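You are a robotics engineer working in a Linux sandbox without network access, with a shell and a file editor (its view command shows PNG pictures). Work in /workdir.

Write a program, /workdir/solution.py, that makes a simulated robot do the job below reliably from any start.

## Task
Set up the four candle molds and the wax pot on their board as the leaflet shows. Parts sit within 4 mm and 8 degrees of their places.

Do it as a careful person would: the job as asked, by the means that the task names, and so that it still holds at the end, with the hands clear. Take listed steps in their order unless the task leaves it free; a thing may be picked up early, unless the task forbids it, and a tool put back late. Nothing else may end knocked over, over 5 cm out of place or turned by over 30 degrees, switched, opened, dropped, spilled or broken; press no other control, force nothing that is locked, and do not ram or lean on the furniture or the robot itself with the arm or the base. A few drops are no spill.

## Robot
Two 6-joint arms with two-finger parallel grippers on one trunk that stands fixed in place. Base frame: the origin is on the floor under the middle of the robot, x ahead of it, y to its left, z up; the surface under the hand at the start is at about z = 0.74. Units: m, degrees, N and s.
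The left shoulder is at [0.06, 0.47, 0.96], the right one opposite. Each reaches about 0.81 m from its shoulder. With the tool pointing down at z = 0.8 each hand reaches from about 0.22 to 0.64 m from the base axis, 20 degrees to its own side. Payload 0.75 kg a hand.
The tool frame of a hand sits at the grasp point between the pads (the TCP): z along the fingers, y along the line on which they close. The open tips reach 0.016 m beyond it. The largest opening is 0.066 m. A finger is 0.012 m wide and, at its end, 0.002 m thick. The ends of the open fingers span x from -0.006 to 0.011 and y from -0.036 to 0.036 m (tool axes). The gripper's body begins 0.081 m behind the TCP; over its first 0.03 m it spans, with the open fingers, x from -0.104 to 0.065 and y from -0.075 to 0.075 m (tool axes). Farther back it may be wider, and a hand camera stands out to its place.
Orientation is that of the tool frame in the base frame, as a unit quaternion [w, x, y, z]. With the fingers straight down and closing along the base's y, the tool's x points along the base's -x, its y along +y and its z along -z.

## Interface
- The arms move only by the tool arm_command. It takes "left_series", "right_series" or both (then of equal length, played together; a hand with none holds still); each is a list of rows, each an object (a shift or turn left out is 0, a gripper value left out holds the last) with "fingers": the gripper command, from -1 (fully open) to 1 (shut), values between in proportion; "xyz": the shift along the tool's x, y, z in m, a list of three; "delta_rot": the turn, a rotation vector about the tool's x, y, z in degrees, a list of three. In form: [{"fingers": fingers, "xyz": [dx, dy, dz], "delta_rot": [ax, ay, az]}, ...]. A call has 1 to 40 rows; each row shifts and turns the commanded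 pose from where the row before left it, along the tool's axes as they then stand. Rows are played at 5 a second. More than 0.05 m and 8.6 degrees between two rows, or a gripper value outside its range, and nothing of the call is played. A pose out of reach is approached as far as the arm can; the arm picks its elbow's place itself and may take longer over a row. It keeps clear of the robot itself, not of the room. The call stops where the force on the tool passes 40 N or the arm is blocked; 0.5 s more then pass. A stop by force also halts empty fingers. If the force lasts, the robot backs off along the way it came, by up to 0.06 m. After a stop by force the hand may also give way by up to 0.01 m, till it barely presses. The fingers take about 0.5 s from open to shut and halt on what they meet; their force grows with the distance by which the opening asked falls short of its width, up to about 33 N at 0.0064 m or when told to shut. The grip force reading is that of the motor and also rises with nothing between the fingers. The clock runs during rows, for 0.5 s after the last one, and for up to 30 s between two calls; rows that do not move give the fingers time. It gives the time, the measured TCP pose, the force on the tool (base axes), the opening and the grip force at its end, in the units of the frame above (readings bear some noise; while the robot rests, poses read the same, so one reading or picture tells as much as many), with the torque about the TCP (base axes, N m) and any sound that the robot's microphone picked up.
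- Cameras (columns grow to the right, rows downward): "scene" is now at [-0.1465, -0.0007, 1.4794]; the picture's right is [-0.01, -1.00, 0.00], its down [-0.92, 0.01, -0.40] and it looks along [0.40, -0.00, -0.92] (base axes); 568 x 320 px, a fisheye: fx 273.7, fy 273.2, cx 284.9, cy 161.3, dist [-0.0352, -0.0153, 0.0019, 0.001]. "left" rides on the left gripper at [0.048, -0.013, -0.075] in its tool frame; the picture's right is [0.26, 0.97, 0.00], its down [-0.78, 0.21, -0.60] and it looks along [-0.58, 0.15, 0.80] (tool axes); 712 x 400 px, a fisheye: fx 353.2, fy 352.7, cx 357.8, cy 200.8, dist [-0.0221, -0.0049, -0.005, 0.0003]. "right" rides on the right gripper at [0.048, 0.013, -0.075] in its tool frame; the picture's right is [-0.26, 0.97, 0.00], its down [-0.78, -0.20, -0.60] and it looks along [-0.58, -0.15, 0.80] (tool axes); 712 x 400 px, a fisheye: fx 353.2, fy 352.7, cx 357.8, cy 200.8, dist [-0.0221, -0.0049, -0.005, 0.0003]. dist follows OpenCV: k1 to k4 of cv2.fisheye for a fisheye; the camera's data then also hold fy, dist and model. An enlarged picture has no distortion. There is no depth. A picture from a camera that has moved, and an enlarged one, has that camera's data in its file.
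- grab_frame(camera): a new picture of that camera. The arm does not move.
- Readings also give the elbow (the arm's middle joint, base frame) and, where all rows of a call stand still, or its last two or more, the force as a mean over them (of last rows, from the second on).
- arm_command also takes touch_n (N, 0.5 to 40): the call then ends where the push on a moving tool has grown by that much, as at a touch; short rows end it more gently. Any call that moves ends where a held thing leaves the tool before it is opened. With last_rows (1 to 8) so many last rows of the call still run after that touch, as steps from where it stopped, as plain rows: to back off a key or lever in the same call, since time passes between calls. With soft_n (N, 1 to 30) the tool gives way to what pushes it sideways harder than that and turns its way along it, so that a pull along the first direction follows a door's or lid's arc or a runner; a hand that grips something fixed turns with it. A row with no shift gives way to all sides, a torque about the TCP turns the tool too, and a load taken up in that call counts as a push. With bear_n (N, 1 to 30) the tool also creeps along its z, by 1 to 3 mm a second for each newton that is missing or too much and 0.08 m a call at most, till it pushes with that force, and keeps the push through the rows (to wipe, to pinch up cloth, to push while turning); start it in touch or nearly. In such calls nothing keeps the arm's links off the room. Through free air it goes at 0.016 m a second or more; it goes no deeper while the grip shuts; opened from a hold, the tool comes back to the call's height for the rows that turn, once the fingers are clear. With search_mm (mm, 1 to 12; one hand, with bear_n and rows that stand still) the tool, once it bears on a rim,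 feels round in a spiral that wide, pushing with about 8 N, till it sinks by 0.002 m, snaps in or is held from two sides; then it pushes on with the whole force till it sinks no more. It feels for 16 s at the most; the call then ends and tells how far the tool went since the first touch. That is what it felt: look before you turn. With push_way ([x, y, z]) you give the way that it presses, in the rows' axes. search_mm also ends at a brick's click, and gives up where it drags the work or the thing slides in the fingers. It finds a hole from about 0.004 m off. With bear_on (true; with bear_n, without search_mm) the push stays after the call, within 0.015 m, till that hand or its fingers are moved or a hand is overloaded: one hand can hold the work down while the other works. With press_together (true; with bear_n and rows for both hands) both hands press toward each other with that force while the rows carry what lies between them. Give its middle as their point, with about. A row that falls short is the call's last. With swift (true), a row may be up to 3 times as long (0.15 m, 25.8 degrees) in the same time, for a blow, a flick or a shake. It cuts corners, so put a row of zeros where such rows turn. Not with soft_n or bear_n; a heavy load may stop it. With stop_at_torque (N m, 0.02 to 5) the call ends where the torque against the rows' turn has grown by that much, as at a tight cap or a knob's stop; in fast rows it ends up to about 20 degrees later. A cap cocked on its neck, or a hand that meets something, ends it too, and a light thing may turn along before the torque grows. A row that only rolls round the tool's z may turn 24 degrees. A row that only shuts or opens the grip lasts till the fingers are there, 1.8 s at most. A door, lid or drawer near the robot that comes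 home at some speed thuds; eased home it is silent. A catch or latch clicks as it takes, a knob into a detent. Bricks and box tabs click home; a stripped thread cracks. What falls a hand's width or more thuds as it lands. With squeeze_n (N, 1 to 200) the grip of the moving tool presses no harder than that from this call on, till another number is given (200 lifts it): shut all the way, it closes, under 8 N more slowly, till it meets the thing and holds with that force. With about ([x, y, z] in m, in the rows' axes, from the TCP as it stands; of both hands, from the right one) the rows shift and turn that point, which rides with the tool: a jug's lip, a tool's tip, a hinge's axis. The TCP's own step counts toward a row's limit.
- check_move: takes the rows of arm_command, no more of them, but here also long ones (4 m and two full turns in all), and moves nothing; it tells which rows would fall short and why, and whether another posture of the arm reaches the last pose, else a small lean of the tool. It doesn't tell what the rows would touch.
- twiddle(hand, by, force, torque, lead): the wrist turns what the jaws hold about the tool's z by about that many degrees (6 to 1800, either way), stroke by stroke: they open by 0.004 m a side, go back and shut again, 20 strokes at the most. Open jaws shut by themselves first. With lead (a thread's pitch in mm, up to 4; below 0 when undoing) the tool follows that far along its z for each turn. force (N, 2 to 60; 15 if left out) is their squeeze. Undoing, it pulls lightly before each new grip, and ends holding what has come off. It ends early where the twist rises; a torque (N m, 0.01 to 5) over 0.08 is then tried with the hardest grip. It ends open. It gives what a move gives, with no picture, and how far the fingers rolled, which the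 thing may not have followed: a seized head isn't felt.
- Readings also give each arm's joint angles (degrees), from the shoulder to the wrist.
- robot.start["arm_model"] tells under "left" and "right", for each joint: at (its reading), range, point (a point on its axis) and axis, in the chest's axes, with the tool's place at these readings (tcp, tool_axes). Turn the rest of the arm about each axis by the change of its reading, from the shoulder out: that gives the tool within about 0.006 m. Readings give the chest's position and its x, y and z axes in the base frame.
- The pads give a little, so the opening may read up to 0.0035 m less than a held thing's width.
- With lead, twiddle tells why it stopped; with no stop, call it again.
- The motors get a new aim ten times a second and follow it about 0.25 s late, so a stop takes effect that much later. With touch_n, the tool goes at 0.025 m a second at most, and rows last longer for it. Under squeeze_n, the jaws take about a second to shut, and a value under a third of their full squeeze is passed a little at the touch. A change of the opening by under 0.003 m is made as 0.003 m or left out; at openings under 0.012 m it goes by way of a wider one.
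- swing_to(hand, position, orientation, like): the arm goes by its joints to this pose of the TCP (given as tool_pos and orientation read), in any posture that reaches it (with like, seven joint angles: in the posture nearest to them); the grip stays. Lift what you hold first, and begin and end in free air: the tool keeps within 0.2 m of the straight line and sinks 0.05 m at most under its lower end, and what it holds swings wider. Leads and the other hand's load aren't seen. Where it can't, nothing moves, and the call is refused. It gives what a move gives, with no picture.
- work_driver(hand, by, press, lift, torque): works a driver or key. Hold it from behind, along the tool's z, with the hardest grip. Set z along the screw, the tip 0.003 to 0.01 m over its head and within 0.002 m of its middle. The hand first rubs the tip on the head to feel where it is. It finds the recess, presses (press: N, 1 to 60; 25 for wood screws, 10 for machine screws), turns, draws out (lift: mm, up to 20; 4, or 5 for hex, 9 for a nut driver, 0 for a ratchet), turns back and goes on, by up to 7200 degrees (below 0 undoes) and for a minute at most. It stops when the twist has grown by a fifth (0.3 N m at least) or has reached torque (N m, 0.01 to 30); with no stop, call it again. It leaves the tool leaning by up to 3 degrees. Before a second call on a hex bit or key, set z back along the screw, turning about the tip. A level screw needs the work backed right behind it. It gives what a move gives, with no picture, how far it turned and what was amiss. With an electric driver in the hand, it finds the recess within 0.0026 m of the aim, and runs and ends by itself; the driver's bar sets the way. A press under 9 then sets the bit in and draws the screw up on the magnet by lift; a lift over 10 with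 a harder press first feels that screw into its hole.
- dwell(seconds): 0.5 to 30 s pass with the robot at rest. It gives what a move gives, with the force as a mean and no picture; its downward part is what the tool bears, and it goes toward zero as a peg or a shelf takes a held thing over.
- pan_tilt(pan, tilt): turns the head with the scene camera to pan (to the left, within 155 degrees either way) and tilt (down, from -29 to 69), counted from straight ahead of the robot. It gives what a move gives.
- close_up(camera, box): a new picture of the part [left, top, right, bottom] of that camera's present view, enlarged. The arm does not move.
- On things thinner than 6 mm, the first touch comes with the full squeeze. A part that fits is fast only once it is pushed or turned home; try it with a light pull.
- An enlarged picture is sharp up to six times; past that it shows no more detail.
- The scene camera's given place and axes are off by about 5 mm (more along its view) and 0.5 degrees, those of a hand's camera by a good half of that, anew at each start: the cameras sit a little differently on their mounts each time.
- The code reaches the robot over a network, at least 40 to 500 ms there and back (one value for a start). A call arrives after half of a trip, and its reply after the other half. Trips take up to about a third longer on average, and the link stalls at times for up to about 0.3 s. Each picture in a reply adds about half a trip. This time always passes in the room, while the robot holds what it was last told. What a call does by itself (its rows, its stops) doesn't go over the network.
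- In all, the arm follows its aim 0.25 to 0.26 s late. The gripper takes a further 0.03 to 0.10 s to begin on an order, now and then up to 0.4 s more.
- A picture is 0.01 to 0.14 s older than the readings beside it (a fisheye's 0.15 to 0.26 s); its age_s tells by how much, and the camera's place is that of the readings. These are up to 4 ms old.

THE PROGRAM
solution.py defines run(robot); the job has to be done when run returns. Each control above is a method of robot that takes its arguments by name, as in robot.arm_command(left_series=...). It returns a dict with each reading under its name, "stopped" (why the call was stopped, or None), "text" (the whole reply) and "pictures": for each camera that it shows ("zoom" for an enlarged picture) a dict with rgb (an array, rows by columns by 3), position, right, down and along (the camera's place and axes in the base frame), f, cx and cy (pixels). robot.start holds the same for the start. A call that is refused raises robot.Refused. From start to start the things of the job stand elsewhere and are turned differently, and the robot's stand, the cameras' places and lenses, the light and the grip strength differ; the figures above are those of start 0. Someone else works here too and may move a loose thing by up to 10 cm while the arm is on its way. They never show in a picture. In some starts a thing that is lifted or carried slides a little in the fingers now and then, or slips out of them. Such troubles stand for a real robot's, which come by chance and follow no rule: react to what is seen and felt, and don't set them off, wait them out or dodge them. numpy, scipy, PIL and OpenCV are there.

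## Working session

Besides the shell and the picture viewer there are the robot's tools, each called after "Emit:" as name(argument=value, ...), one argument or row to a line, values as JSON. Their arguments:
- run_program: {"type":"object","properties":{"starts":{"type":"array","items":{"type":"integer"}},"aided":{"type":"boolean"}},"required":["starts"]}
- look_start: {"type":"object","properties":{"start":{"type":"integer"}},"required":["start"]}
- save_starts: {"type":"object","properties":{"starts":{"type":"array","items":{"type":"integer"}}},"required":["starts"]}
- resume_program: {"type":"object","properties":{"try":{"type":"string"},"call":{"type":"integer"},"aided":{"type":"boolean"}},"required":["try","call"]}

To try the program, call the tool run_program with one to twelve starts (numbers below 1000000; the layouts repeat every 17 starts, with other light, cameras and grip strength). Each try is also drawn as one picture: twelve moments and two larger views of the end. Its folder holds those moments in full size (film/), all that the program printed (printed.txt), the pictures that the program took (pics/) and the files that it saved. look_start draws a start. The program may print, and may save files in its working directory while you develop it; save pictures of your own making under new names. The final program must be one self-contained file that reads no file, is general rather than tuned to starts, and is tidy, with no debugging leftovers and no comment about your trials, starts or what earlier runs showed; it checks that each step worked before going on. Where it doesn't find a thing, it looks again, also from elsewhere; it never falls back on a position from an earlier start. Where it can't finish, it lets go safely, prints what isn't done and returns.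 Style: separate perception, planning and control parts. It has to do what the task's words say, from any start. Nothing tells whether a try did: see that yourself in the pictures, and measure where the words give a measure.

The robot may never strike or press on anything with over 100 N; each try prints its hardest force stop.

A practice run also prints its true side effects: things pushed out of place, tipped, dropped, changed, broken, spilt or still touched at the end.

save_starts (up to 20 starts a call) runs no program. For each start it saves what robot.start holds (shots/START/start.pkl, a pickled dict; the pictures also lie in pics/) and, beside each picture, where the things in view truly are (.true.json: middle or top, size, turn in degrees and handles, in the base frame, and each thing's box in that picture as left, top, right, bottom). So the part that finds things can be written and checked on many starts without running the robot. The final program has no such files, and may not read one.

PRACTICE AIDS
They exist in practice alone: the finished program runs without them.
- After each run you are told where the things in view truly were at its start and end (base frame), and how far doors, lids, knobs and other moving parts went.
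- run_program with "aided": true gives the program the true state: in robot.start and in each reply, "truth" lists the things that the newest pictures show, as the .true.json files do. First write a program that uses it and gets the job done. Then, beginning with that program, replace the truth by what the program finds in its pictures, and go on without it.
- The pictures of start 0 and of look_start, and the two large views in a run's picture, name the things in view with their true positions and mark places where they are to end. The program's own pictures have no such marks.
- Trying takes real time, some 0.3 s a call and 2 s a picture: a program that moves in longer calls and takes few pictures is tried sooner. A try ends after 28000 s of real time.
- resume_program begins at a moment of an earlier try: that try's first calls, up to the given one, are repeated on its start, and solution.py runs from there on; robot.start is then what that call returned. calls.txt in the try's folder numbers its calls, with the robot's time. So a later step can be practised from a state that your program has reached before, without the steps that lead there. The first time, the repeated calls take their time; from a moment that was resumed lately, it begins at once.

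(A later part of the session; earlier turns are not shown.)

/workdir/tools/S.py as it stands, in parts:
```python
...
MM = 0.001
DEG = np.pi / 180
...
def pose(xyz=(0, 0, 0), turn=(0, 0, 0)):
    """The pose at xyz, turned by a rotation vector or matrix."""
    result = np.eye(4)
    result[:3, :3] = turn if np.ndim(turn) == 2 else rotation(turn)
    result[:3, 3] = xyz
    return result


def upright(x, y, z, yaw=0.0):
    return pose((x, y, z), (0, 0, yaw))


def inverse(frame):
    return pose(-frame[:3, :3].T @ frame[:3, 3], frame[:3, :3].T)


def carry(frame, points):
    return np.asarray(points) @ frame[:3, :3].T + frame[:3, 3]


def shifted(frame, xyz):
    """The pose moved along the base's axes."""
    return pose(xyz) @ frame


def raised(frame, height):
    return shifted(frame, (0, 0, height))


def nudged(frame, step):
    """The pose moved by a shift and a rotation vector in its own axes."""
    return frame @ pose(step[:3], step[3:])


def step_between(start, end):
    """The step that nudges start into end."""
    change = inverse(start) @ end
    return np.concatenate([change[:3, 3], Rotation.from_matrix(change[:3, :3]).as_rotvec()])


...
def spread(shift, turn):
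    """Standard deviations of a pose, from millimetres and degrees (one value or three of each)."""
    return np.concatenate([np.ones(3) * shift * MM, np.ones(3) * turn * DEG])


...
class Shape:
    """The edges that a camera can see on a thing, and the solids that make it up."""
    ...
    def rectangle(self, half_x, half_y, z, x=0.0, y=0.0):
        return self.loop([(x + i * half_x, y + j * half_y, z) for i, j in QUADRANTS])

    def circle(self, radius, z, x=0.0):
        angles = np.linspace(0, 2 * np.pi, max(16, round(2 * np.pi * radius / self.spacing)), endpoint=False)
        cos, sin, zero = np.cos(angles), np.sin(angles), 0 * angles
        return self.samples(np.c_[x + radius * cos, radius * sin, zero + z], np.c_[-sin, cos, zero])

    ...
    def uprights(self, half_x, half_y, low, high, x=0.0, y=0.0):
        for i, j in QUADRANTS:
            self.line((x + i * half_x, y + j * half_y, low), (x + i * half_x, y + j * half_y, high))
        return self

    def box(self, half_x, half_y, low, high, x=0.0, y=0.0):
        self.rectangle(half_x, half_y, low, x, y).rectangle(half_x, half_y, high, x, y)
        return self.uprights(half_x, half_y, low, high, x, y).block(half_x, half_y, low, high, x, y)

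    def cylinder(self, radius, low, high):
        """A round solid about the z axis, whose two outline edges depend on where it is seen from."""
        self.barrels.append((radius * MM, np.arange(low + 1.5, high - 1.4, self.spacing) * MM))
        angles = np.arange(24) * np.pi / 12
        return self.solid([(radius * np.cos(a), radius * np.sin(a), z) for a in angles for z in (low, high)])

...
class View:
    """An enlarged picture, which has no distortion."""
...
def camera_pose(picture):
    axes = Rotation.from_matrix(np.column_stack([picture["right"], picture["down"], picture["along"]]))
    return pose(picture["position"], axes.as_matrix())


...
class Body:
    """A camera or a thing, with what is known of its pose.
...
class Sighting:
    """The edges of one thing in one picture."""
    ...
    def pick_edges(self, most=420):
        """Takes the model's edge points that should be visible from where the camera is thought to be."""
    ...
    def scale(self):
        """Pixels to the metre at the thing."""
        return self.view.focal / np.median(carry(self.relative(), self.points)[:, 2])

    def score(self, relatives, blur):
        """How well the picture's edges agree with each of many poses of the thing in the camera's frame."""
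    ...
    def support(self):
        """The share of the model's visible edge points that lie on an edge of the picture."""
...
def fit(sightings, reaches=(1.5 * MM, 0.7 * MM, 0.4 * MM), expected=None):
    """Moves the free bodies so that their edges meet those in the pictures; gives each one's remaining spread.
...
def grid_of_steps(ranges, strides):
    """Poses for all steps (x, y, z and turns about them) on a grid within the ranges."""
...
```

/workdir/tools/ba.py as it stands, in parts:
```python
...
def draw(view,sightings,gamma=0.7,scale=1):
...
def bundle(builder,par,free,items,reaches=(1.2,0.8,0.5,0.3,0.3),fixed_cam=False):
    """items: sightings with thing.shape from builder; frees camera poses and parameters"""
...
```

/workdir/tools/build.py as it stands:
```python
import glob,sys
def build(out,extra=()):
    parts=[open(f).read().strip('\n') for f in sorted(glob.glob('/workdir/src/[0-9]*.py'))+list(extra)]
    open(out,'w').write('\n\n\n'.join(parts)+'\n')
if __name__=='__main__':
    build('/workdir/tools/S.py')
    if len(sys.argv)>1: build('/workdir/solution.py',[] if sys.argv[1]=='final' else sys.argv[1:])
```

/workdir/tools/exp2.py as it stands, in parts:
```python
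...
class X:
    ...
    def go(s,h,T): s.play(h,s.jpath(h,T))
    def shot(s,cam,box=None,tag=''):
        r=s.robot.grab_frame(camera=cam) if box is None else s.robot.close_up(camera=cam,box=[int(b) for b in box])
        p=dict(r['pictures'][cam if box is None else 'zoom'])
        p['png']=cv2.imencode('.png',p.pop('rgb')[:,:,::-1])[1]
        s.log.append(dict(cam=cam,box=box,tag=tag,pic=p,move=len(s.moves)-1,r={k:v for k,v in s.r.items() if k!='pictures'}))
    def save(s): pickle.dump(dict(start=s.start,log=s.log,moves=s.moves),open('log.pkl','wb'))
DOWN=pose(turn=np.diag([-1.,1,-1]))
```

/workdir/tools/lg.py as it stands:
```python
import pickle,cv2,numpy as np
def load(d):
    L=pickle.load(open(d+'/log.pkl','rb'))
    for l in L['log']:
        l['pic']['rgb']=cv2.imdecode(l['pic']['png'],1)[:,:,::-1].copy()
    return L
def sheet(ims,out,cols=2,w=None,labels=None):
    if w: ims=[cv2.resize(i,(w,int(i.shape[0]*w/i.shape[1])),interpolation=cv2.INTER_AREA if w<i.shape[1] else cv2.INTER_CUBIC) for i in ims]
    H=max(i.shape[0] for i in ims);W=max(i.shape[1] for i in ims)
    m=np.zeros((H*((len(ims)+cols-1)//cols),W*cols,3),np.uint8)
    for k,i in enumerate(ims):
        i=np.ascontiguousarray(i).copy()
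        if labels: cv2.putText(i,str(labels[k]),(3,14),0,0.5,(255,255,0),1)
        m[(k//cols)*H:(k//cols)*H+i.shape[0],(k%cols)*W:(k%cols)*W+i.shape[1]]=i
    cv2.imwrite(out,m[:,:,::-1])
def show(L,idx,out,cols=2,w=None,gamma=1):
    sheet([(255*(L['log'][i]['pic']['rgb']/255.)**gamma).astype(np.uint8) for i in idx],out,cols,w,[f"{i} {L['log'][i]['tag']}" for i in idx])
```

```bash
cd /workdir/tools; cat > t15.py <<'EOF'
from ba import *
import pickle,sys
L=load('../runs/006_start1')
def rack(p):
    s=Shape('wood',2.0);e=[p['a'],-63-p['g'],-63+p['g'],-21-p['g'],-21+p['g'],21-p['g'],21+p['g'],63-p['g'],63+p['g'],p['b']]
    for lo,hi in zip(e[::2],e[1::2]):
        s.rectangle(p['w'],(hi-lo)/2,p['H'],0,(hi+lo)/2).block(p['w'],(hi-lo)/2,0,p['H']-0.5,0,(hi+lo)/2)
    s.rectangle(p['w'],(p['b']-p['a'])/2,p['z'],0,(p['a']+p['b'])/2)
    return s
def block(p):
    return Shape('wood',1.5).box(p['w'],p['l'],0,p['H']).circle(p['r'],p['H'])
def panel(w): return Shape(None,1.5).box(w/2,2,0,100)
cams=pickle.load(open('cams006b.pkl','rb'))
corr={h:np.mean([step_between(View(L['log'][i]['pic']).read_pose,raised(c,0.002)) for i,c in cams.items() if L['log'][i]['cam']==h],0) for h in('left','right')}
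ims=[]
R=upright(0.479,0.3218,0.74,-16*DEG)
allp=Shape(None,1.5)
for y,w in((-63,49),(-21,59),(21,49),(63,59)):
    allp.rectangle(w/2,2,104,0,y).uprights(w/2,2,25,104,0,y).block(w/2,2,4,104,0,y)
par=dict(a=-98,b=78,g=2.5,w=36,H=22,z=0)
items=[]
for i in (20,21,22):
    v=View(L['log'][i]['pic']);cam=Body(nudged(v.read_pose,corr['left']),spread=spread(5,1.0));th=Body(R,allp);s=Sighting(v,cam,th)
    for rng,st,bl in ((spread((24,24,8),(0,0,4)),spread((2,2,4),2),2),(spread((2,2,4),(0,0,2)),spread((.7,.7,2),1),0.8)):
        G=grid_of_steps(rng,st);C=cam.pose@G
        cam.pose=C[s.score(np.linalg.inv(C)@th.pose,bl*MM*s.scale()).argmax()];s.pick_edges()
    fit([s]);print(s.support());cam.spread=spread(0.1,0.03)
    items.append((s,Sighting(v,cam,Body(R,rack(par)),[th])))
par=bundle(rack,par,list(par),[b for a,b in items],reaches=(6,5,4,3,2,1.2,0.8,0.5,0.3))
for a,b in items: ims.append(draw(a.view,[a,b]))
lp=Shape(None,1.2).cylinder(2,25,99).cylinder(7,99,113).circle(7,113).circle(5,115).circle(7,99)
par=dict(w=22,l=22,H=26,r=2.5);items=[]
for i in(23,24):
    v=View(L['log'][i]['pic']);cam=Body(nudged(v.read_pose,corr['left']),spread=spread(5,0.5));th=Body(upright(0.349,0.328,0.744),lp);s=Sighting(v,cam,th)
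    for rng,st,bl in ((spread((24,24,8),(0,0,0)),spread((2,2,4),2),2),(spread((2,2,4),(0,0,0)),spread((.7,.7,2),1),0.8)):
        G=grid_of_steps(rng,st);C=cam.pose@G
        cam.pose=C[s.score(np.linalg.inv(C)@th.pose,bl*MM*s.scale()).argmax()];s.pick_edges()
    fit([s]);print(s.support());cam.spread=spread(0.3,0.1)
    items.append((s,Sighting(v,cam,Body(upright(0.349,0.328,0.74,-116*DEG),block(par)),[th])))
par=bundle(block,par,list(par),[b for a,b in items],reaches=(6,5,4,3,2,1.2,0.8,0.5,0.3))
for a,b in items: ims.append(draw(a.view,[a,b]))
sheet(ims,'../view/a.png',3,520)
EOF
python3 t15.py
```

```text
0.8006535947712419
0.7886435331230284
0.7806451612903226
{'a': -99.19, 'b': 81.03, 'g': 2.53, 'w': 37.64, 'H': 22.87, 'z': 16.88}
sd {'a': 0.09, 'b': 0.13, 'g': 0.05, 'w': 0.07, 'H': 0.21, 'z': 0.37}
0.8823529411764706
0.8899082568807339
{'w': 22.13, 'l': 22.13, 'H': 29.33, 'r': 2.65}
sd {'w': 0.03, 'l': 0.04, 'H': 0.13, 'r': 0.08}
```

View /workdir/view/a.png

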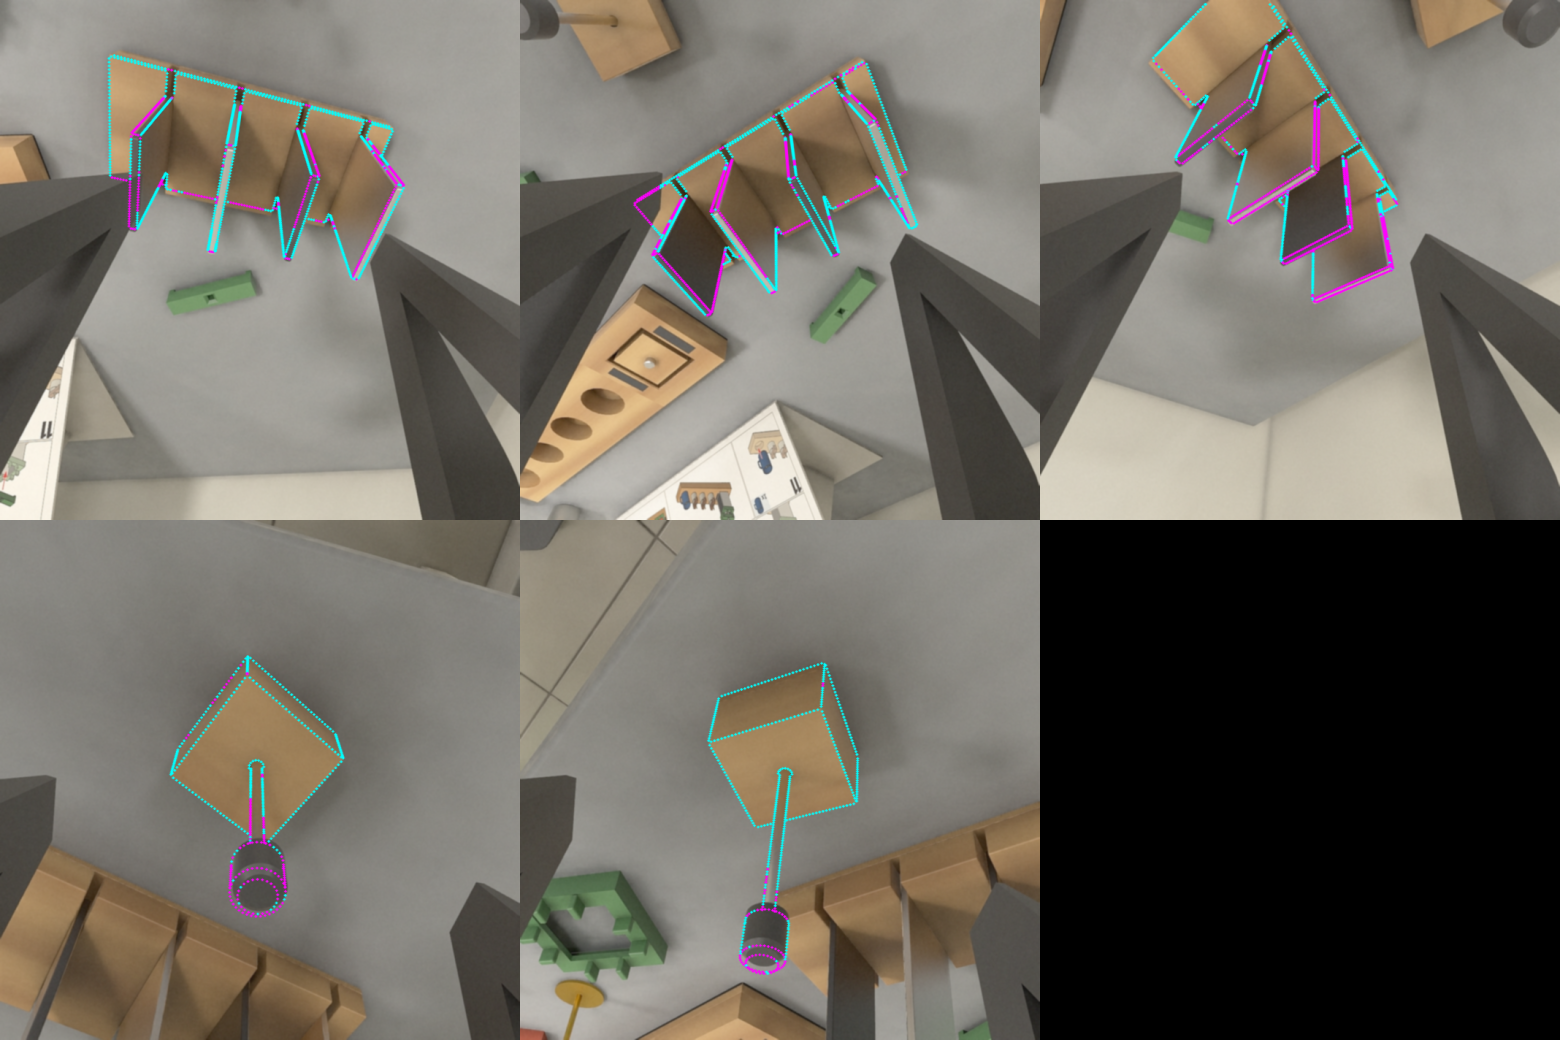

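```bash
cd /workdir/tools; cat > exp7.py <<'EOF'
def run(robot):
    x=X(robot)
    try: body(x)
    finally: x.save()
def body(x):
    for h,s in(('left',1),('right',-1)):
        x.go(h,raised(x.aim[h],0.06));x.go(h,shifted(DOWN,(0.30,0.56*s,1.03)))
    x.r=x.robot.pan_tilt(pan=0,tilt=50)
    x.shot('scene',None,'raw')
    p=x.log[-1]['pic'];C=camera_pose(p)
    def pix(P):
        v=carry(inverse(C),P);r=np.hypot(v[:,0],v[:,1]);t=np.arctan2(r,v[:,2])
        t=t*(1+sum(k*t**(2*i+2) for i,k in enumerate(p['dist'])))
        return v[:,:2]/r[:,None]*t[:,None]*[p['f'],p['fy']]+[p['cx'],p['cy']]
    for lo,hi in((0.16,0.66),(-0.28,0.32),(-0.64,-0.14)):
        u=pix(np.array([(a,b,c) for a in(0.24,0.78) for b in(lo,hi) for c in(0.74,0.8)]))
        m=(u.max(0)+u.min(0))/2;w=(u.max(0)-u.min(0)).max()/2
        x.shot('scene',[int(m[0]-w),int(m[1]-w),int(m[0]-w)+int(2*w),int(m[1]-w)+int(2*w)],'zoom')
    x.shot('scene',[194,0,374,180],'leaflet')
    for h in('left','right'): x.shot(h,[157,0,557,400],'fingers')
EOF
python3 build.py exp2.py exp7.py
```

```text
(no output)
```

Emit:
run_program(
  starts=[17,19,20,21,22,23,24,25,26,28,29,32],
)

```text
start 17: the program ran to its end; ended at 10 s after 12 calls; force stops 0; side effects: none; picture: runs/013_start17/film.png
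truly, at the start (base frame, m): mold board middle [0.508, 0.045, 0.757], turned -84.0 degrees; floor seal middle [0.369, 0.117, 0.748], turned -171.0 degrees; side panel middle [0.502, 0.432, 0.794], turned 2.0 degrees; side panel middle [0.503, 0.39, 0.794], turned 2.0 degrees; side panel middle [0.504, 0.348, 0.794], turned 2.0 degrees; side panel middle [0.506, 0.306, 0.794], turned 2.0 degrees; clamp collar middle [0.291, 0.22, 0.752], turned -100.0 degrees; long bridge middle [0.449, 0.535, 0.749], turned -179.0 degrees; long wick pin middle [0.291, 0.44, 0.801], turned -110.0 degrees; votive mold middle [0.384, -0.288, 0.765], turned 55.0 degrees; short wick pin middle [0.364, -0.109, 0.78], turned -2.0 degrees; wick bar middle [0.318, -0.229, 0.749], turned -96.0 degrees; votive mold middle [0.528, -0.323, 0.765], turned -150.0 degrees; short wick pin middle [0.289, -0.152, 0.78], turned -134.0 degrees; wick bar middle [0.425, -0.409, 0.749], turned -49.0 degrees; votive mold middle [0.489, -0.219, 0.765], turned 165.0 degrees
truly, at the end (base frame, m): mold board middle [0.508, 0.045, 0.757], turned -84.0 degrees; floor seal middle [0.369, 0.117, 0.748], turned -171.0 degrees; side panel middle [0.502, 0.432, 0.794], turned 2.0 degrees; side panel middle [0.503, 0.39, 0.794], turned 2.0 degrees; side panel middle [0.504, 0.348, 0.794], turned 2.0 degrees; side panel middle [0.506, 0.306, 0.794], turned 2.0 degrees; clamp collar middle [0.291, 0.22, 0.752], turned -100.0 degrees; long bridge middle [0.449, 0.535, 0.749], turned -179.0 degrees; long wick pin middle [0.291, 0.44, 0.801], turned -110.0 degrees; votive mold middle [0.384, -0.288, 0.765], turned 55.0 degrees; short wick pin middle [0.364, -0.109, 0.78], turned -2.0 degrees; wick bar middle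 [0.318, -0.229, 0.749], turned -96.0 degrees; votive mold middle [0.528, -0.323, 0.765], turned -150.0 degrees; short wick pin middle [0.289, -0.152, 0.78], turned -134.0 degrees; wick bar middle [0.425, -0.409, 0.749], turned -49.0 degrees; votive mold middle [0.489, -0.219, 0.765], turned 165.0 degrees

start 19: the program crashed; ended at 4 s after 2 calls; force stops 0; side effects: none; picture: runs/013_start19/film.png
truly, at the start (base frame, m): mold board middle [0.44, 0.1, 0.757], turned -90.0 degrees; floor seal middle [0.345, 0.08, 0.748], turned 91.0 degrees; side panel middle [0.498, 0.536, 0.794], turned 7.0 degrees; side panel middle [0.503, 0.494, 0.794], turned 7.0 degrees; side panel middle [0.508, 0.452, 0.794], turned 7.0 degrees; side panel middle [0.513, 0.41, 0.794], turned 7.0 degrees; clamp collar middle [0.337, 0.298, 0.752], turned -88.0 degrees; long bridge middle [0.547, 0.286, 0.749], turned -55.0 degrees; long wick pin middle [0.343, 0.406, 0.801], turned -71.0 degrees; votive mold middle [0.447, -0.142, 0.765], turned -102.0 degrees; short wick pin middle [0.268, -0.014, 0.78], turned 155.0 degrees; wick bar middle [0.359, -0.287, 0.749], turned 53.0 degrees; votive mold middle [0.329, -0.395, 0.765], turned -23.0 degrees; short wick pin middle [0.326, 0.211, 0.78], turned -177.0 degrees; wick bar middle [0.298, -0.143, 0.749], turned 66.0 degrees; votive mold middle [0.343, -0.03, 0.765], turned -77.0 degrees
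truly, at the end (base frame, m): mold board middle [0.44, 0.1, 0.757], turned -90.0 degrees; floor seal middle [0.345, 0.08, 0.748], turned 91.0 degrees; side panel middle [0.498, 0.536, 0.794], turned 7.0 degrees; side panel middle [0.503, 0.494, 0.794], turned 7.0 degrees; side panel middle [0.508, 0.452, 0.794], turned 7.0 degrees; side panel middle [0.513, 0.41, 0.794], turned 7.0 degrees; clamp collar middle [0.337, 0.298, 0.752], turned -88.0 degrees; long bridge middle [0.547, 0.286, 0.749], turned -55.0 degrees; long wick pin middle [0.343, 0.406, 0.801], turned -71.0 degrees; votive mold middle [0.447, -0.142, 0.765], turned -102.0 degrees; short wick pin middle [0.268, -0.014, 0.78], turned 155.0 degrees; wick bar middle [0.359, -0.287, 0.749], turned 53.0 degrees; votive mold middle [0.329, -0.395, 0.765], turned -23.0 degrees; short wick pin middle [0.326, 0.211, 0.78], turned -177.0 degrees; wick bar middle [0.298, -0.143, 0.749], turned 66.0 degrees; votive mold middle [0.343, -0.03, 0.765], turned -77.0 degrees
  r = _umath_linalg.det(a, signature=signature)
Traceback (most recent call last):
  File "solution.py", line 594, in run
    try: body(x)
         ~~~~^^^
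  File "solution.py", line 598, in body
    x.go(h,raised(x.aim[h],0.06));x.go(h,shifted(DOWN,(0.30,0.56*s,1.03)))
    ~~~~^^^^^^^^^^^^^^^^^^^^^^^^^
  File "solution.py", line 582, in go
    def go(s,h,T): s.play(h,s.jpath(h,T))
                            ~~~~~~~^^^^^
  File "solution.py", line 581, in jpath
    if all(d<0.04 and t<8*DEG for d,t in (apart(p,q) for p,q in zip([s.aim[h]]+P,P))): return P
       ~~~^^^^^^^^^^^^^^^^^^^^^^^^^^^^^^^^^^^^^^^^^^^^^^^^^^^^^^^^^^^^^^^^^^^^^^^^^^^
  File "solution.py", line 581, in <genexpr>
    if all(d<0.04 and t<8*DEG for d,t in (apart(p,q) for p,q in zip([s.aim[h]]+P,P))): return P
                                         ^^^^^^^^^^^^^^^^^^^^^^^^^^^^^^^^^^^^^^^^^^^
  File "solution.py", line 581, in <genexpr>
    if all(d<0.04 and t<8*DEG for d,t in (apart(p,q) for p,q in zip([s.aim[h]]+P,P))): return P
                                          ~~~~~^^^^^
  File "solution.py", line 72, in apart
    step = step_between(first, second)
  File "solution.py", line 67, in step_between
    return np.concatenate([change[:3, 3], Rotation.from_matrix(change[:3, :3]).as_rotvec()])
                                          ~~~~~~~~~~~~~~~~~~~~^^^^^^^^^^^^^^^^
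  File "scipy/spatial/transform/_rotation.pyx", line 1159, in scipy.spatial.transform._rotation.Rotation.from_matrix
numpy.linalg.LinAlgError: SVD did not converge

start 20: the program ran to its end; ended at 14 s after 12 calls; force stops 0; side effects: none; picture: runs/013_start20/film.png
truly, at the start (base frame, m): mold board middle [0.487, 0.039, 0.757], turned -88.0 degrees; floor seal middle [0.38, 0.127, 0.748], turned -91.0 degrees; side panel middle [0.581, 0.428, 0.794], turned -33.0 degrees; side panel middle [0.558, 0.393, 0.794], turned -33.0 degrees; side panel middle [0.536, 0.357, 0.794], turned -33.0 degrees; side panel middle [0.513, 0.322, 0.794], turned -33.0 degrees; clamp collar middle [0.353, 0.215, 0.752], turned -62.0 degrees; long bridge middle [0.29, 0.32, 0.749], turned 63.0 degrees; long wick pin middle [0.355, 0.476, 0.801], turned -78.0 degrees; votive mold middle [0.301, -0.186, 0.765], turned -66.0 degrees; short wick pin middle [0.364, 0.031, 0.78], turned 55.0 degrees; wick bar middle [0.325, -0.12, 0.749], turned 4.0 degrees; votive mold middle [0.397, -0.284, 0.765], turned 116.0 degrees; short wick pin middle [0.283, -0.073, 0.78], turned -109.0 degrees; wick bar middle [0.306, -0.441, 0.749], turned -12.0 degrees; votive mold middle [0.321, -0.342, 0.765], turned 92.0 degrees
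truly, at the end (base frame, m): mold board middle [0.487, 0.039, 0.757], turned -88.0 degrees; floor seal middle [0.38, 0.127, 0.748], turned -91.0 degrees; side panel middle [0.581, 0.428, 0.794], turned -33.0 degrees; side panel middle [0.558, 0.393, 0.794], turned -33.0 degrees; side panel middle [0.536, 0.357, 0.794], turned -33.0 degrees; side panel middle [0.513, 0.322, 0.794], turned -33.0 degrees; clamp collar middle [0.353, 0.215, 0.752], turned -62.0 degrees; long bridge middle [0.29, 0.32, 0.749], turned 63.0 degrees; long wick pin middle [0.355, 0.476, 0.801], turned -78.0 degrees; votive mold middle [0.301, -0.186, 0.765], turned -66.0 degrees; short wick pin middle [0.364, 0.031, 0.78], turned 55.0 degrees; wick bar middle [0.325, -0.12, 0.749], turned 4.0 degrees; votive mold middle [0.397, -0.284, 0.765], turned 116.0 degrees; short wick pin middle [0.283, -0.073, 0.78], turned -109.0 degrees; wick bar middle [0.306, -0.441, 0.749], turned -12.0 degrees; votive mold middle [0.321, -0.342, 0.765], turned 92.0 degrees

start 21: the program ran to its end; ended at 11 s after 12 calls; force stops 0; side effects: none; picture: runs/013_start21/film.png
truly, at the start (base frame, m): mold board middle [0.604, -0.043, 0.757], turned 81.0 degrees; floor seal middle [0.458, -0.079, 0.748], turned -9.0 degrees; side panel middle [0.571, 0.384, 0.794], turned 4.0 degrees; side panel middle [0.574, 0.342, 0.794], turned 4.0 degrees; side panel middle [0.577, 0.301, 0.794], turned 4.0 degrees; side panel middle [0.58, 0.259, 0.794], turned 4.0 degrees; clamp collar middle [0.456, 0.149, 0.752], turned -99.0 degrees; long bridge middle [0.468, 0.347, 0.749], turned -150.0 degrees; long wick pin middle [0.397, 0.425, 0.801], turned -113.0 degrees; votive mold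 middle [0.542, -0.419, 0.765], turned 162.0 degrees; short wick pin middle [0.378, 0.163, 0.78], turned 24.0 degrees; wick bar middle [0.48, -0.364, 0.749], turned -103.0 degrees; votive mold middle [0.44, -0.215, 0.765], turned -64.0 degrees; short wick pin middle [0.478, 0.038, 0.78], turned -163.0 degrees; wick bar middle [0.407, -0.142, 0.749], turned 2.0 degrees; votive mold middle [0.517, -0.513, 0.765], turned 55.0 degrees
truly, at the end (base frame, m): mold board middle [0.604, -0.043, 0.757], turned 81.0 degrees; floor seal middle [0.458, -0.079, 0.748], turned -9.0 degrees; side panel middle [0.571, 0.384, 0.794], turned 4.0 degrees; side panel middle [0.574, 0.342, 0.794], turned 4.0 degrees; side panel middle [0.577, 0.301, 0.794], turned 4.0 degrees; side panel middle [0.58, 0.259, 0.794], turned 4.0 degrees; clamp collar middle [0.456, 0.149, 0.752], turned -99.0 degrees; long bridge middle [0.468, 0.347, 0.749], turned -150.0 degrees; long wick pin middle [0.397, 0.425, 0.801], turned -113.0 degrees; votive mold middle [0.542, -0.419, 0.765], turned 162.0 degrees; short wick pin middle [0.378, 0.163, 0.78], turned 24.0 degrees; wick bar middle [0.48, -0.364, 0.749], turned -103.0 degrees; votive mold middle [0.44, -0.215, 0.765], turned -64.0 degrees; short wick pin middle [0.478, 0.038, 0.78], turned -163.0 degrees; wick bar middle [0.407, -0.142, 0.749], turned 2.0 degrees; votive mold middle [0.517, -0.513, 0.765], turned 55.0 degrees

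start 22: the program ran to its end; ended at 14 s after 12 calls; force stops 0; side effects: none; picture: runs/013_start22/film.png
truly, at the start (base frame, m): mold board middle [0.431, 0.0, 0.757], turned -91.0 degrees; floor seal middle [0.571, 0.205, 0.748], turned -72.0 degrees; side panel middle [0.451, 0.411, 0.794], turned -4.0 degrees; side panel middle [0.449, 0.369, 0.794], turned -4.0 degrees; side panel middle [0.446, 0.327, 0.794], turned -4.0 degrees; side panel middle [0.444, 0.285, 0.794], turned -4.0 degrees; clamp collar middle [0.317, 0.287, 0.752], turned -100.0 degrees; long bridge middle [0.305, 0.121, 0.749], turned -123.0 degrees; long wick pin middle [0.352, 0.393, 0.801], turned -89.0 degrees; votive mold middle [0.27, -0.285, 0.765], turned 8.0 degrees; short wick pin middle [0.328, -0.112, 0.78], turned 5.0 degrees; wick bar middle [0.279, -0.18, 0.749], turned 115.0 degrees; votive mold middle [0.532, -0.125, 0.765], turned -46.0 degrees; short wick pin middle [0.556, 0.023, 0.78], turned 165.0 degrees; wick bar middle [0.508, -0.401, 0.749], turned 70.0 degrees; votive mold middle [0.494, -0.496, 0.765], turned 72.0 degrees
truly, at the end (base frame, m): mold board middle [0.431, 0.0, 0.757], turned -91.0 degrees; floor seal middle [0.571, 0.205, 0.748], turned -72.0 degrees; side panel middle [0.451, 0.411, 0.794], turned -4.0 degrees; side panel middle [0.449, 0.369, 0.794], turned -4.0 degrees; side panel middle [0.446, 0.327, 0.794], turned -4.0 degrees; side panel middle [0.444, 0.285, 0.794], turned -4.0 degrees; clamp collar middle [0.317, 0.287, 0.752], turned -100.0 degrees; long bridge middle [0.305, 0.121, 0.749], turned -123.0 degrees; long wick pin middle [0.352, 0.393, 0.801], turned -89.0 degrees; votive mold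 middle [0.27, -0.285, 0.765], turned 8.0 degrees; short wick pin middle [0.328, -0.112, 0.78], turned 5.0 degrees; wick bar middle [0.279, -0.18, 0.749], turned 115.0 degrees; votive mold middle [0.532, -0.125, 0.765], turned -46.0 degrees; short wick pin middle [0.556, 0.023, 0.78], turned 165.0 degrees; wick bar middle [0.508, -0.401, 0.749], turned 70.0 degrees; votive mold middle [0.494, -0.496, 0.765], turned 72.0 degrees

start 23: the program ran to its end; ended at 11 s after 12 calls; force stops 0; side effects: none; picture: runs/013_start23/film.png
truly, at the start (base frame, m): mold board middle [0.54, 0.1, 0.757], turned -90.0 degrees; floor seal middle [0.378, 0.125, 0.748], turned -76.0 degrees; side panel middle [0.597, 0.51, 0.794], turned 3.0 degrees; side panel middle [0.599, 0.468, 0.794], turned 3.0 degrees; side panel middle [0.601, 0.426, 0.794], turned 3.0 degrees; side panel middle [0.604, 0.384, 0.794], turned 3.0 degrees; clamp collar middle [0.389, 0.431, 0.752], turned 90.0 degrees; long bridge middle [0.403, 0.585, 0.749], turned 25.0 degrees; long wick pin middle [0.479, 0.396, 0.801], turned -101.0 degrees; votive mold middle [0.653, -0.299, 0.765], turned 163.0 degrees; short wick pin middle [0.414, -0.064, 0.78], turned -65.0 degrees; wick bar middle [0.504, -0.174, 0.749], turned 46.0 degrees; votive mold middle [0.366, -0.195, 0.765], turned 169.0 degrees; short wick pin middle [0.653, 0.108, 0.78], turned 6.0 degrees; wick bar middle [0.592, -0.245, 0.749], turned -109.0 degrees; votive mold middle [0.518, -0.402, 0.765], turned -89.0 degrees
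truly, at the end (base frame, m): mold board middle [0.54, 0.1, 0.757], turned -90.0 degrees; floor seal middle [0.378, 0.125, 0.748], turned -76.0 degrees; side panel middle [0.597, 0.51, 0.794], turned 3.0 degrees; side panel middle [0.599, 0.468, 0.794], turned 3.0 degrees; side panel middle [0.601, 0.426, 0.794], turned 3.0 degrees; side panel middle [0.604, 0.384, 0.794], turned 3.0 degrees; clamp collar middle [0.389, 0.431, 0.752], turned 90.0 degrees; long bridge middle [0.403, 0.585, 0.749], turned 25.0 degrees; long wick pin middle [0.479, 0.396, 0.801], turned -101.0 degrees; votive mold middle [0.653, -0.299, 0.765], turned 163.0 degrees; short wick pin middle [0.414, -0.064, 0.78], turned -65.0 degrees; wick bar middle [0.504, -0.174, 0.749], turned 46.0 degrees; votive mold middle [0.366, -0.195, 0.765], turned 169.0 degrees; short wick pin middle [0.653, 0.108, 0.78], turned 6.0 degrees; wick bar middle [0.592, -0.245, 0.749], turned -109.0 degrees; votive mold middle [0.518, -0.402, 0.765], turned -89.0 degrees

start 24: the program ran to its end; ended at 11 s after 12 calls; force stops 0; side effects: none; picture: runs/013_start24/film.png
truly, at the start (base frame, m): mold board middle [0.562, -0.08, 0.757], turned -89.0 degrees; floor seal middle [0.412, -0.005, 0.748], turned -81.0 degrees; side panel middle [0.517, 0.376, 0.794], turned -1.0 degrees; side panel middle [0.517, 0.334, 0.794], turned -1.0 degrees; side panel middle [0.516, 0.292, 0.794], turned -1.0 degrees; side panel middle [0.516, 0.25, 0.794], turned -1.0 degrees; clamp collar middle [0.435, 0.093, 0.752], turned -78.0 degrees; long bridge middle [0.437, 0.226, 0.749], turned 112.0 degrees; long wick pin middle [0.432, 0.344, 0.801], turned -102.0 degrees; votive mold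 middle [0.723, -0.442, 0.765], turned 161.0 degrees; short wick pin middle [0.608, 0.224, 0.78], turned 165.0 degrees; wick bar middle [0.463, -0.266, 0.749], turned 20.0 degrees; votive mold middle [0.584, -0.452, 0.765], turned 4.0 degrees; short wick pin middle [0.657, -0.272, 0.78], turned -23.0 degrees; wick bar middle [0.541, -0.35, 0.749], turned -151.0 degrees; votive mold middle [0.365, -0.245, 0.765], turned -165.0 degrees
truly, at the end (base frame, m): mold board middle [0.562, -0.08, 0.757], turned -89.0 degrees; floor seal middle [0.412, -0.005, 0.748], turned -81.0 degrees; side panel middle [0.517, 0.376, 0.794], turned -1.0 degrees; side panel middle [0.517, 0.334, 0.794], turned -1.0 degrees; side panel middle [0.516, 0.292, 0.794], turned -1.0 degrees; side panel middle [0.516, 0.25, 0.794], turned -1.0 degrees; clamp collar middle [0.435, 0.093, 0.752], turned -78.0 degrees; long bridge middle [0.437, 0.226, 0.749], turned 112.0 degrees; votive mold middle [0.723, -0.442, 0.765], turned 161.0 degrees; short wick pin middle [0.608, 0.224, 0.78], turned 165.0 degrees; wick bar middle [0.463, -0.266, 0.749], turned 20.0 degrees; votive mold middle [0.584, -0.452, 0.765], turned 4.0 degrees; short wick pin middle [0.657, -0.272, 0.78], turned -23.0 degrees; wick bar middle [0.541, -0.35, 0.749], turned -151.0 degrees; votive mold middle [0.365, -0.245, 0.765], turned -165.0 degrees; short wick pin middle [0.45, -0.136, 0.78], turned -167.0 degrees

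start 25: the program ran to its end; ended at 14 s after 12 calls; force stops 0; side effects: none; picture: runs/013_start25/film.png
truly, at the start (base frame, m): mold board middle [0.49, 0.05, 0.757], turned -90.0 degrees; floor seal middle [0.347, 0.145, 0.748], turned -109.0 degrees; side panel middle [0.475, 0.457, 0.794], turned 23.0 degrees; side panel middle [0.491, 0.418, 0.794], turned 23.0 degrees; side panel middle [0.507, 0.38, 0.794], turned 23.0 degrees; side panel middle [0.524, 0.341, 0.794], turned 23.0 degrees; clamp collar middle [0.351, 0.249, 0.752], turned -127.0 degrees; long bridge middle [0.38, 0.355, 0.749], turned -109.0 degrees; long wick pin middle [0.376, 0.468, 0.801], turned -121.0 degrees; votive mold middle [0.411, -0.313, 0.765], turned -160.0 degrees; short wick pin middle [0.37, 0.016, 0.78], turned -51.0 degrees; wick bar middle [0.353, -0.176, 0.749], turned -4.0 degrees; votive mold middle [0.455, -0.402, 0.765], turned -123.0 degrees; short wick pin middle [0.599, 0.237, 0.78], turned -38.0 degrees; wick bar middle [0.442, -0.229, 0.749], turned -109.0 degrees; votive mold middle [0.509, -0.241, 0.765], turned 85.0 degrees
truly, at the end (base frame, m): mold board middle [0.49, 0.05, 0.757], turned -90.0 degrees; floor seal middle [0.347, 0.145, 0.748], turned -109.0 degrees; side panel middle [0.475, 0.457, 0.794], turned 23.0 degrees; side panel middle [0.491, 0.418, 0.794], turned 23.0 degrees; side panel middle [0.507, 0.38, 0.794], turned 23.0 degrees; side panel middle [0.524, 0.341, 0.794], turned 23.0 degrees; clamp collar middle [0.351, 0.249, 0.752], turned -127.0 degrees; long bridge middle [0.38, 0.355, 0.749], turned -109.0 degrees; long wick pin middle [0.376, 0.468, 0.801], turned -121.0 degrees; votive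 mold middle [0.411, -0.313, 0.765], turned -160.0 degrees; short wick pin middle [0.37, 0.016, 0.78], turned -51.0 degrees; wick bar middle [0.353, -0.176, 0.749], turned -4.0 degrees; votive mold middle [0.455, -0.402, 0.765], turned -123.0 degrees; short wick pin middle [0.599, 0.237, 0.78], turned -38.0 degrees; wick bar middle [0.442, -0.229, 0.749], turned -109.0 degrees; votive mold middle [0.509, -0.241, 0.765], turned 85.0 degrees

start 26: the program ran to its end; ended at 17 s after 12 calls; force stops 0; side effects: none; picture: runs/013_start26/film.png
truly, at the start (base frame, m): mold board middle [0.44, -0.05, 0.757], turned -90.0 degrees; floor seal middle [0.305, 0.043, 0.748], turned -55.0 degrees; side panel middle [0.476, 0.326, 0.794], turned 30.0 degrees; side panel middle [0.497, 0.29, 0.794], turned 30.0 degrees; side panel middle [0.518, 0.253, 0.794], turned 30.0 degrees; side panel middle [0.539, 0.217, 0.794], turned 30.0 degrees; clamp collar middle [0.331, 0.135, 0.752], turned -100.0 degrees; long bridge middle [0.318, 0.229, 0.749], turned 20.0 degrees; long wick pin middle [0.378, 0.318, 0.801], turned -73.0 degrees; votive mold middle [0.348, -0.125, 0.765], turned -177.0 degrees; short wick pin middle [0.55, 0.092, 0.78], turned 138.0 degrees; wick bar middle [0.419, -0.337, 0.749], turned 109.0 degrees; votive mold middle [0.515, -0.37, 0.765], turned 36.0 degrees; short wick pin middle [0.284, -0.194, 0.78], turned -27.0 degrees; wick bar middle [0.584, -0.254, 0.749], turned -24.0 degrees; votive mold middle [0.32, -0.306, 0.765], turned -81.0 degrees
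truly, at the end (base frame, m): mold board middle [0.44, -0.05, 0.757], turned -90.0 degrees; floor seal middle [0.305, 0.043, 0.748], turned -55.0 degrees; side panel middle [0.476, 0.326, 0.794], turned 30.0 degrees; side panel middle [0.497, 0.29, 0.794], turned 30.0 degrees; side panel middle [0.518, 0.253, 0.794], turned 30.0 degrees; side panel middle [0.539, 0.217, 0.794], turned 30.0 degrees; clamp collar middle [0.331, 0.135, 0.752], turned -100.0 degrees; long bridge middle [0.318, 0.229, 0.749], turned 20.0 degrees; long wick pin middle [0.378, 0.318, 0.801], turned -73.0 degrees; votive mold middle [0.348, -0.125, 0.765], turned -177.0 degrees; short wick pin middle [0.55, 0.092, 0.78], turned 138.0 degrees; wick bar middle [0.419, -0.337, 0.749], turned 109.0 degrees; votive mold middle [0.515, -0.37, 0.765], turned 36.0 degrees; short wick pin middle [0.284, -0.194, 0.78], turned -27.0 degrees; wick bar middle [0.584, -0.254, 0.749], turned -24.0 degrees; votive mold middle [0.32, -0.306, 0.765], turned -81.0 degrees

start 28: the program ran to its end; ended at 11 s after 12 calls; force stops 0; side effects: none; picture: runs/013_start28/film.png
truly, at the start (base frame, m): mold board middle [0.563, 0.012, 0.757], turned 107.0 degrees; floor seal middle [0.384, 0.04, 0.748], turned 12.0 degrees; side panel middle [0.458, 0.445, 0.794], turned 5.0 degrees; side panel middle [0.462, 0.403, 0.794], turned 5.0 degrees; side panel middle [0.465, 0.361, 0.794], turned 5.0 degrees; side panel middle [0.469, 0.319, 0.794], turned 5.0 degrees; clamp collar middle [0.388, 0.14, 0.752], turned -110.0 degrees; long bridge middle [0.344, 0.356, 0.749], turned 74.0 degrees; long wick pin middle [0.364, 0.44, 0.801], turned -80.0 degrees; votive mold middle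 [0.314, -0.124, 0.765], turned -14.0 degrees; short wick pin middle [0.305, -0.057, 0.78], turned -54.0 degrees; wick bar middle [0.516, -0.27, 0.749], turned -113.0 degrees; votive mold middle [0.538, -0.455, 0.765], turned -2.0 degrees; short wick pin middle [0.412, -0.116, 0.78], turned -70.0 degrees; wick bar middle [0.58, -0.403, 0.749], turned -7.0 degrees; votive mold middle [0.329, -0.435, 0.765], turned -14.0 degrees
truly, at the end (base frame, m): mold board middle [0.563, 0.012, 0.757], turned 107.0 degrees; floor seal middle [0.384, 0.04, 0.748], turned 12.0 degrees; side panel middle [0.458, 0.445, 0.794], turned 5.0 degrees; side panel middle [0.462, 0.403, 0.794], turned 5.0 degrees; side panel middle [0.465, 0.361, 0.794], turned 5.0 degrees; side panel middle [0.469, 0.319, 0.794], turned 5.0 degrees; clamp collar middle [0.388, 0.14, 0.752], turned -110.0 degrees; long bridge middle [0.344, 0.356, 0.749], turned 74.0 degrees; long wick pin middle [0.364, 0.44, 0.801], turned -80.0 degrees; votive mold middle [0.314, -0.124, 0.765], turned -14.0 degrees; short wick pin middle [0.305, -0.057, 0.78], turned -54.0 degrees; wick bar middle [0.516, -0.27, 0.749], turned -113.0 degrees; votive mold middle [0.538, -0.455, 0.765], turned -2.0 degrees; short wick pin middle [0.412, -0.116, 0.78], turned -70.0 degrees; wick bar middle [0.58, -0.403, 0.749], turned -7.0 degrees; votive mold middle [0.329, -0.435, 0.765], turned -14.0 degrees

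start 29: the program ran to its end; ended at 16 s after 12 calls; force stops 0; side effects: none; picture: runs/013_start29/film.png
truly, at the start (base frame, m): mold board middle [0.537, -0.05, 0.757], turned -89.0 degrees; floor seal middle [0.413, -0.011, 0.748], turned -11.0 degrees; side panel middle [0.536, 0.396, 0.794], turned 2.0 degrees; side panel middle [0.538, 0.354, 0.794], turned 2.0 degrees; side panel middle [0.539, 0.312, 0.794], turned 2.0 degrees; side panel middle [0.54, 0.27, 0.794], turned 2.0 degrees; clamp collar middle [0.417, 0.084, 0.752], turned 99.0 degrees; long bridge middle [0.417, 0.191, 0.749], turned -49.0 degrees; long wick pin middle [0.416, 0.294, 0.801], turned -74.0 degrees; votive mold middle [0.4, -0.518, 0.765], turned -77.0 degrees; short wick pin middle [0.432, -0.196, 0.78], turned -37.0 degrees; wick bar middle [0.349, -0.316, 0.749], turned -111.0 degrees; votive mold middle [0.415, -0.284, 0.765], turned 19.0 degrees; short wick pin middle [0.429, -0.079, 0.78], turned -42.0 degrees; wick bar middle [0.576, -0.523, 0.749], turned 98.0 degrees; votive mold middle [0.571, -0.385, 0.765], turned 160.0 degrees
truly, at the end (base frame, m): mold board middle [0.537, -0.05, 0.757], turned -89.0 degrees; floor seal middle [0.413, -0.011, 0.748], turned -11.0 degrees; side panel middle [0.536, 0.396, 0.794], turned 2.0 degrees; side panel middle [0.538, 0.354, 0.794], turned 2.0 degrees; side panel middle [0.539, 0.312, 0.794], turned 2.0 degrees; side panel middle [0.54, 0.27, 0.794], turned 2.0 degrees; clamp collar middle [0.417, 0.084, 0.752], turned 99.0 degrees; long bridge middle [0.417, 0.191, 0.749], turned -49.0 degrees; long wick pin middle [0.416, 0.294, 0.801], turned -74.0 degrees; votive mold middle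 [0.4, -0.518, 0.765], turned -77.0 degrees; short wick pin middle [0.432, -0.196, 0.78], turned -37.0 degrees; wick bar middle [0.349, -0.316, 0.749], turned -111.0 degrees; votive mold middle [0.415, -0.284, 0.765], turned 19.0 degrees; short wick pin middle [0.429, -0.079, 0.78], turned -42.0 degrees; wick bar middle [0.576, -0.523, 0.749], turned 98.0 degrees; votive mold middle [0.571, -0.385, 0.765], turned 160.0 degrees

start 32: the program crashed; ended at 3 s after 2 calls; force stops 0; side effects: none; picture: runs/013_start32/film.png
truly, at the start (base frame, m): mold board middle [0.533, 0.114, 0.757], turned -90.0 degrees; floor seal middle [0.431, 0.183, 0.748], turned 146.0 degrees; side panel middle [0.522, 0.514, 0.794], turned 3.0 degrees; side panel middle [0.525, 0.472, 0.794], turned 3.0 degrees; side panel middle [0.527, 0.43, 0.794], turned 3.0 degrees; side panel middle [0.529, 0.388, 0.794], turned 3.0 degrees; clamp collar middle [0.488, 0.616, 0.752], turned -110.0 degrees; long bridge middle [0.746, 0.375, 0.749], turned -156.0 degrees; long wick pin middle [0.395, 0.44, 0.801], turned -79.0 degrees; votive mold middle [0.407, -0.35, 0.765], turned 7.0 degrees; short wick pin middle [0.45, -0.137, 0.78], turned 107.0 degrees; wick bar middle [0.577, -0.211, 0.749], turned -87.0 degrees; votive mold middle [0.552, -0.285, 0.765], turned 177.0 degrees; short wick pin middle [0.431, 0.364, 0.78], turned -96.0 degrees; wick bar middle [0.632, -0.054, 0.749], turned -48.0 degrees; votive mold middle [0.574, -0.137, 0.765], turned -3.0 degrees
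truly, at the end (base frame, m): mold board middle [0.533, 0.114, 0.757], turned -90.0 degrees; floor seal middle [0.431, 0.183, 0.748], turned 146.0 degrees; side panel middle [0.522, 0.514, 0.794], turned 3.0 degrees; side panel middle [0.525, 0.472, 0.794], turned 3.0 degrees; side panel middle [0.527, 0.43, 0.794], turned 3.0 degrees; side panel middle [0.529, 0.388, 0.794], turned 3.0 degrees; clamp collar middle [0.488, 0.616, 0.752], turned -110.0 degrees; long bridge middle [0.746, 0.375, 0.749], turned -156.0 degrees; long wick pin middle [0.395, 0.44, 0.801], turned -79.0 degrees; votive mold middle [0.407, -0.35, 0.765], turned 7.0 degrees; short wick pin middle [0.45, -0.137, 0.78], turned 107.0 degrees; wick bar middle [0.577, -0.211, 0.749], turned -87.0 degrees; votive mold middle [0.552, -0.285, 0.765], turned 177.0 degrees; short wick pin middle [0.431, 0.364, 0.78], turned -96.0 degrees; wick bar middle [0.632, -0.054, 0.749], turned -48.0 degrees; votive mold middle [0.574, -0.137, 0.765], turned -3.0 degrees
  r = _umath_linalg.det(a, signature=signature)
Traceback (most recent call last):
  File "solution.py", line 594, in run
    try: body(x)
         ~~~~^^^
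  File "solution.py", line 598, in body
    x.go(h,raised(x.aim[h],0.06));x.go(h,shifted(DOWN,(0.30,0.56*s,1.03)))
    ~~~~^^^^^^^^^^^^^^^^^^^^^^^^^
  File "solution.py", line 582, in go
    def go(s,h,T): s.play(h,s.jpath(h,T))
                            ~~~~~~~^^^^^
  File "solution.py", line 581, in jpath
    if all(d<0.04 and t<8*DEG for d,t in (apart(p,q) for p,q in zip([s.aim[h]]+P,P))): return P
       ~~~^^^^^^^^^^^^^^^^^^^^^^^^^^^^^^^^^^^^^^^^^^^^^^^^^^^^^^^^^^^^^^^^^^^^^^^^^^^
  File "solution.py", line 581, in <genexpr>
    if all(d<0.04 and t<8*DEG for d,t in (apart(p,q) for p,q in zip([s.aim[h]]+P,P))): return P
                                         ^^^^^^^^^^^^^^^^^^^^^^^^^^^^^^^^^^^^^^^^^^^
  File "solution.py", line 581, in <genexpr>
    if all(d<0.04 and t<8*DEG for d,t in (apart(p,q) for p,q in zip([s.aim[h]]+P,P))): return P
                                          ~~~~~^^^^^
  File "solution.py", line 72, in apart
    step = step_between(first, second)
  File "solution.py", line 67, in step_between
    return np.concatenate([change[:3, 3], Rotation.from_matrix(change[:3, :3]).as_rotvec()])
                                          ~~~~~~~~~~~~~~~~~~~~^^^^^^^^^^^^^^^^
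  File "scipy/spatial/transform/_rotation.pyx", line 1159, in scipy.spatial.transform._rotation.Rotation.from_matrix
numpy.linalg.LinAlgError: SVD did not converge
```

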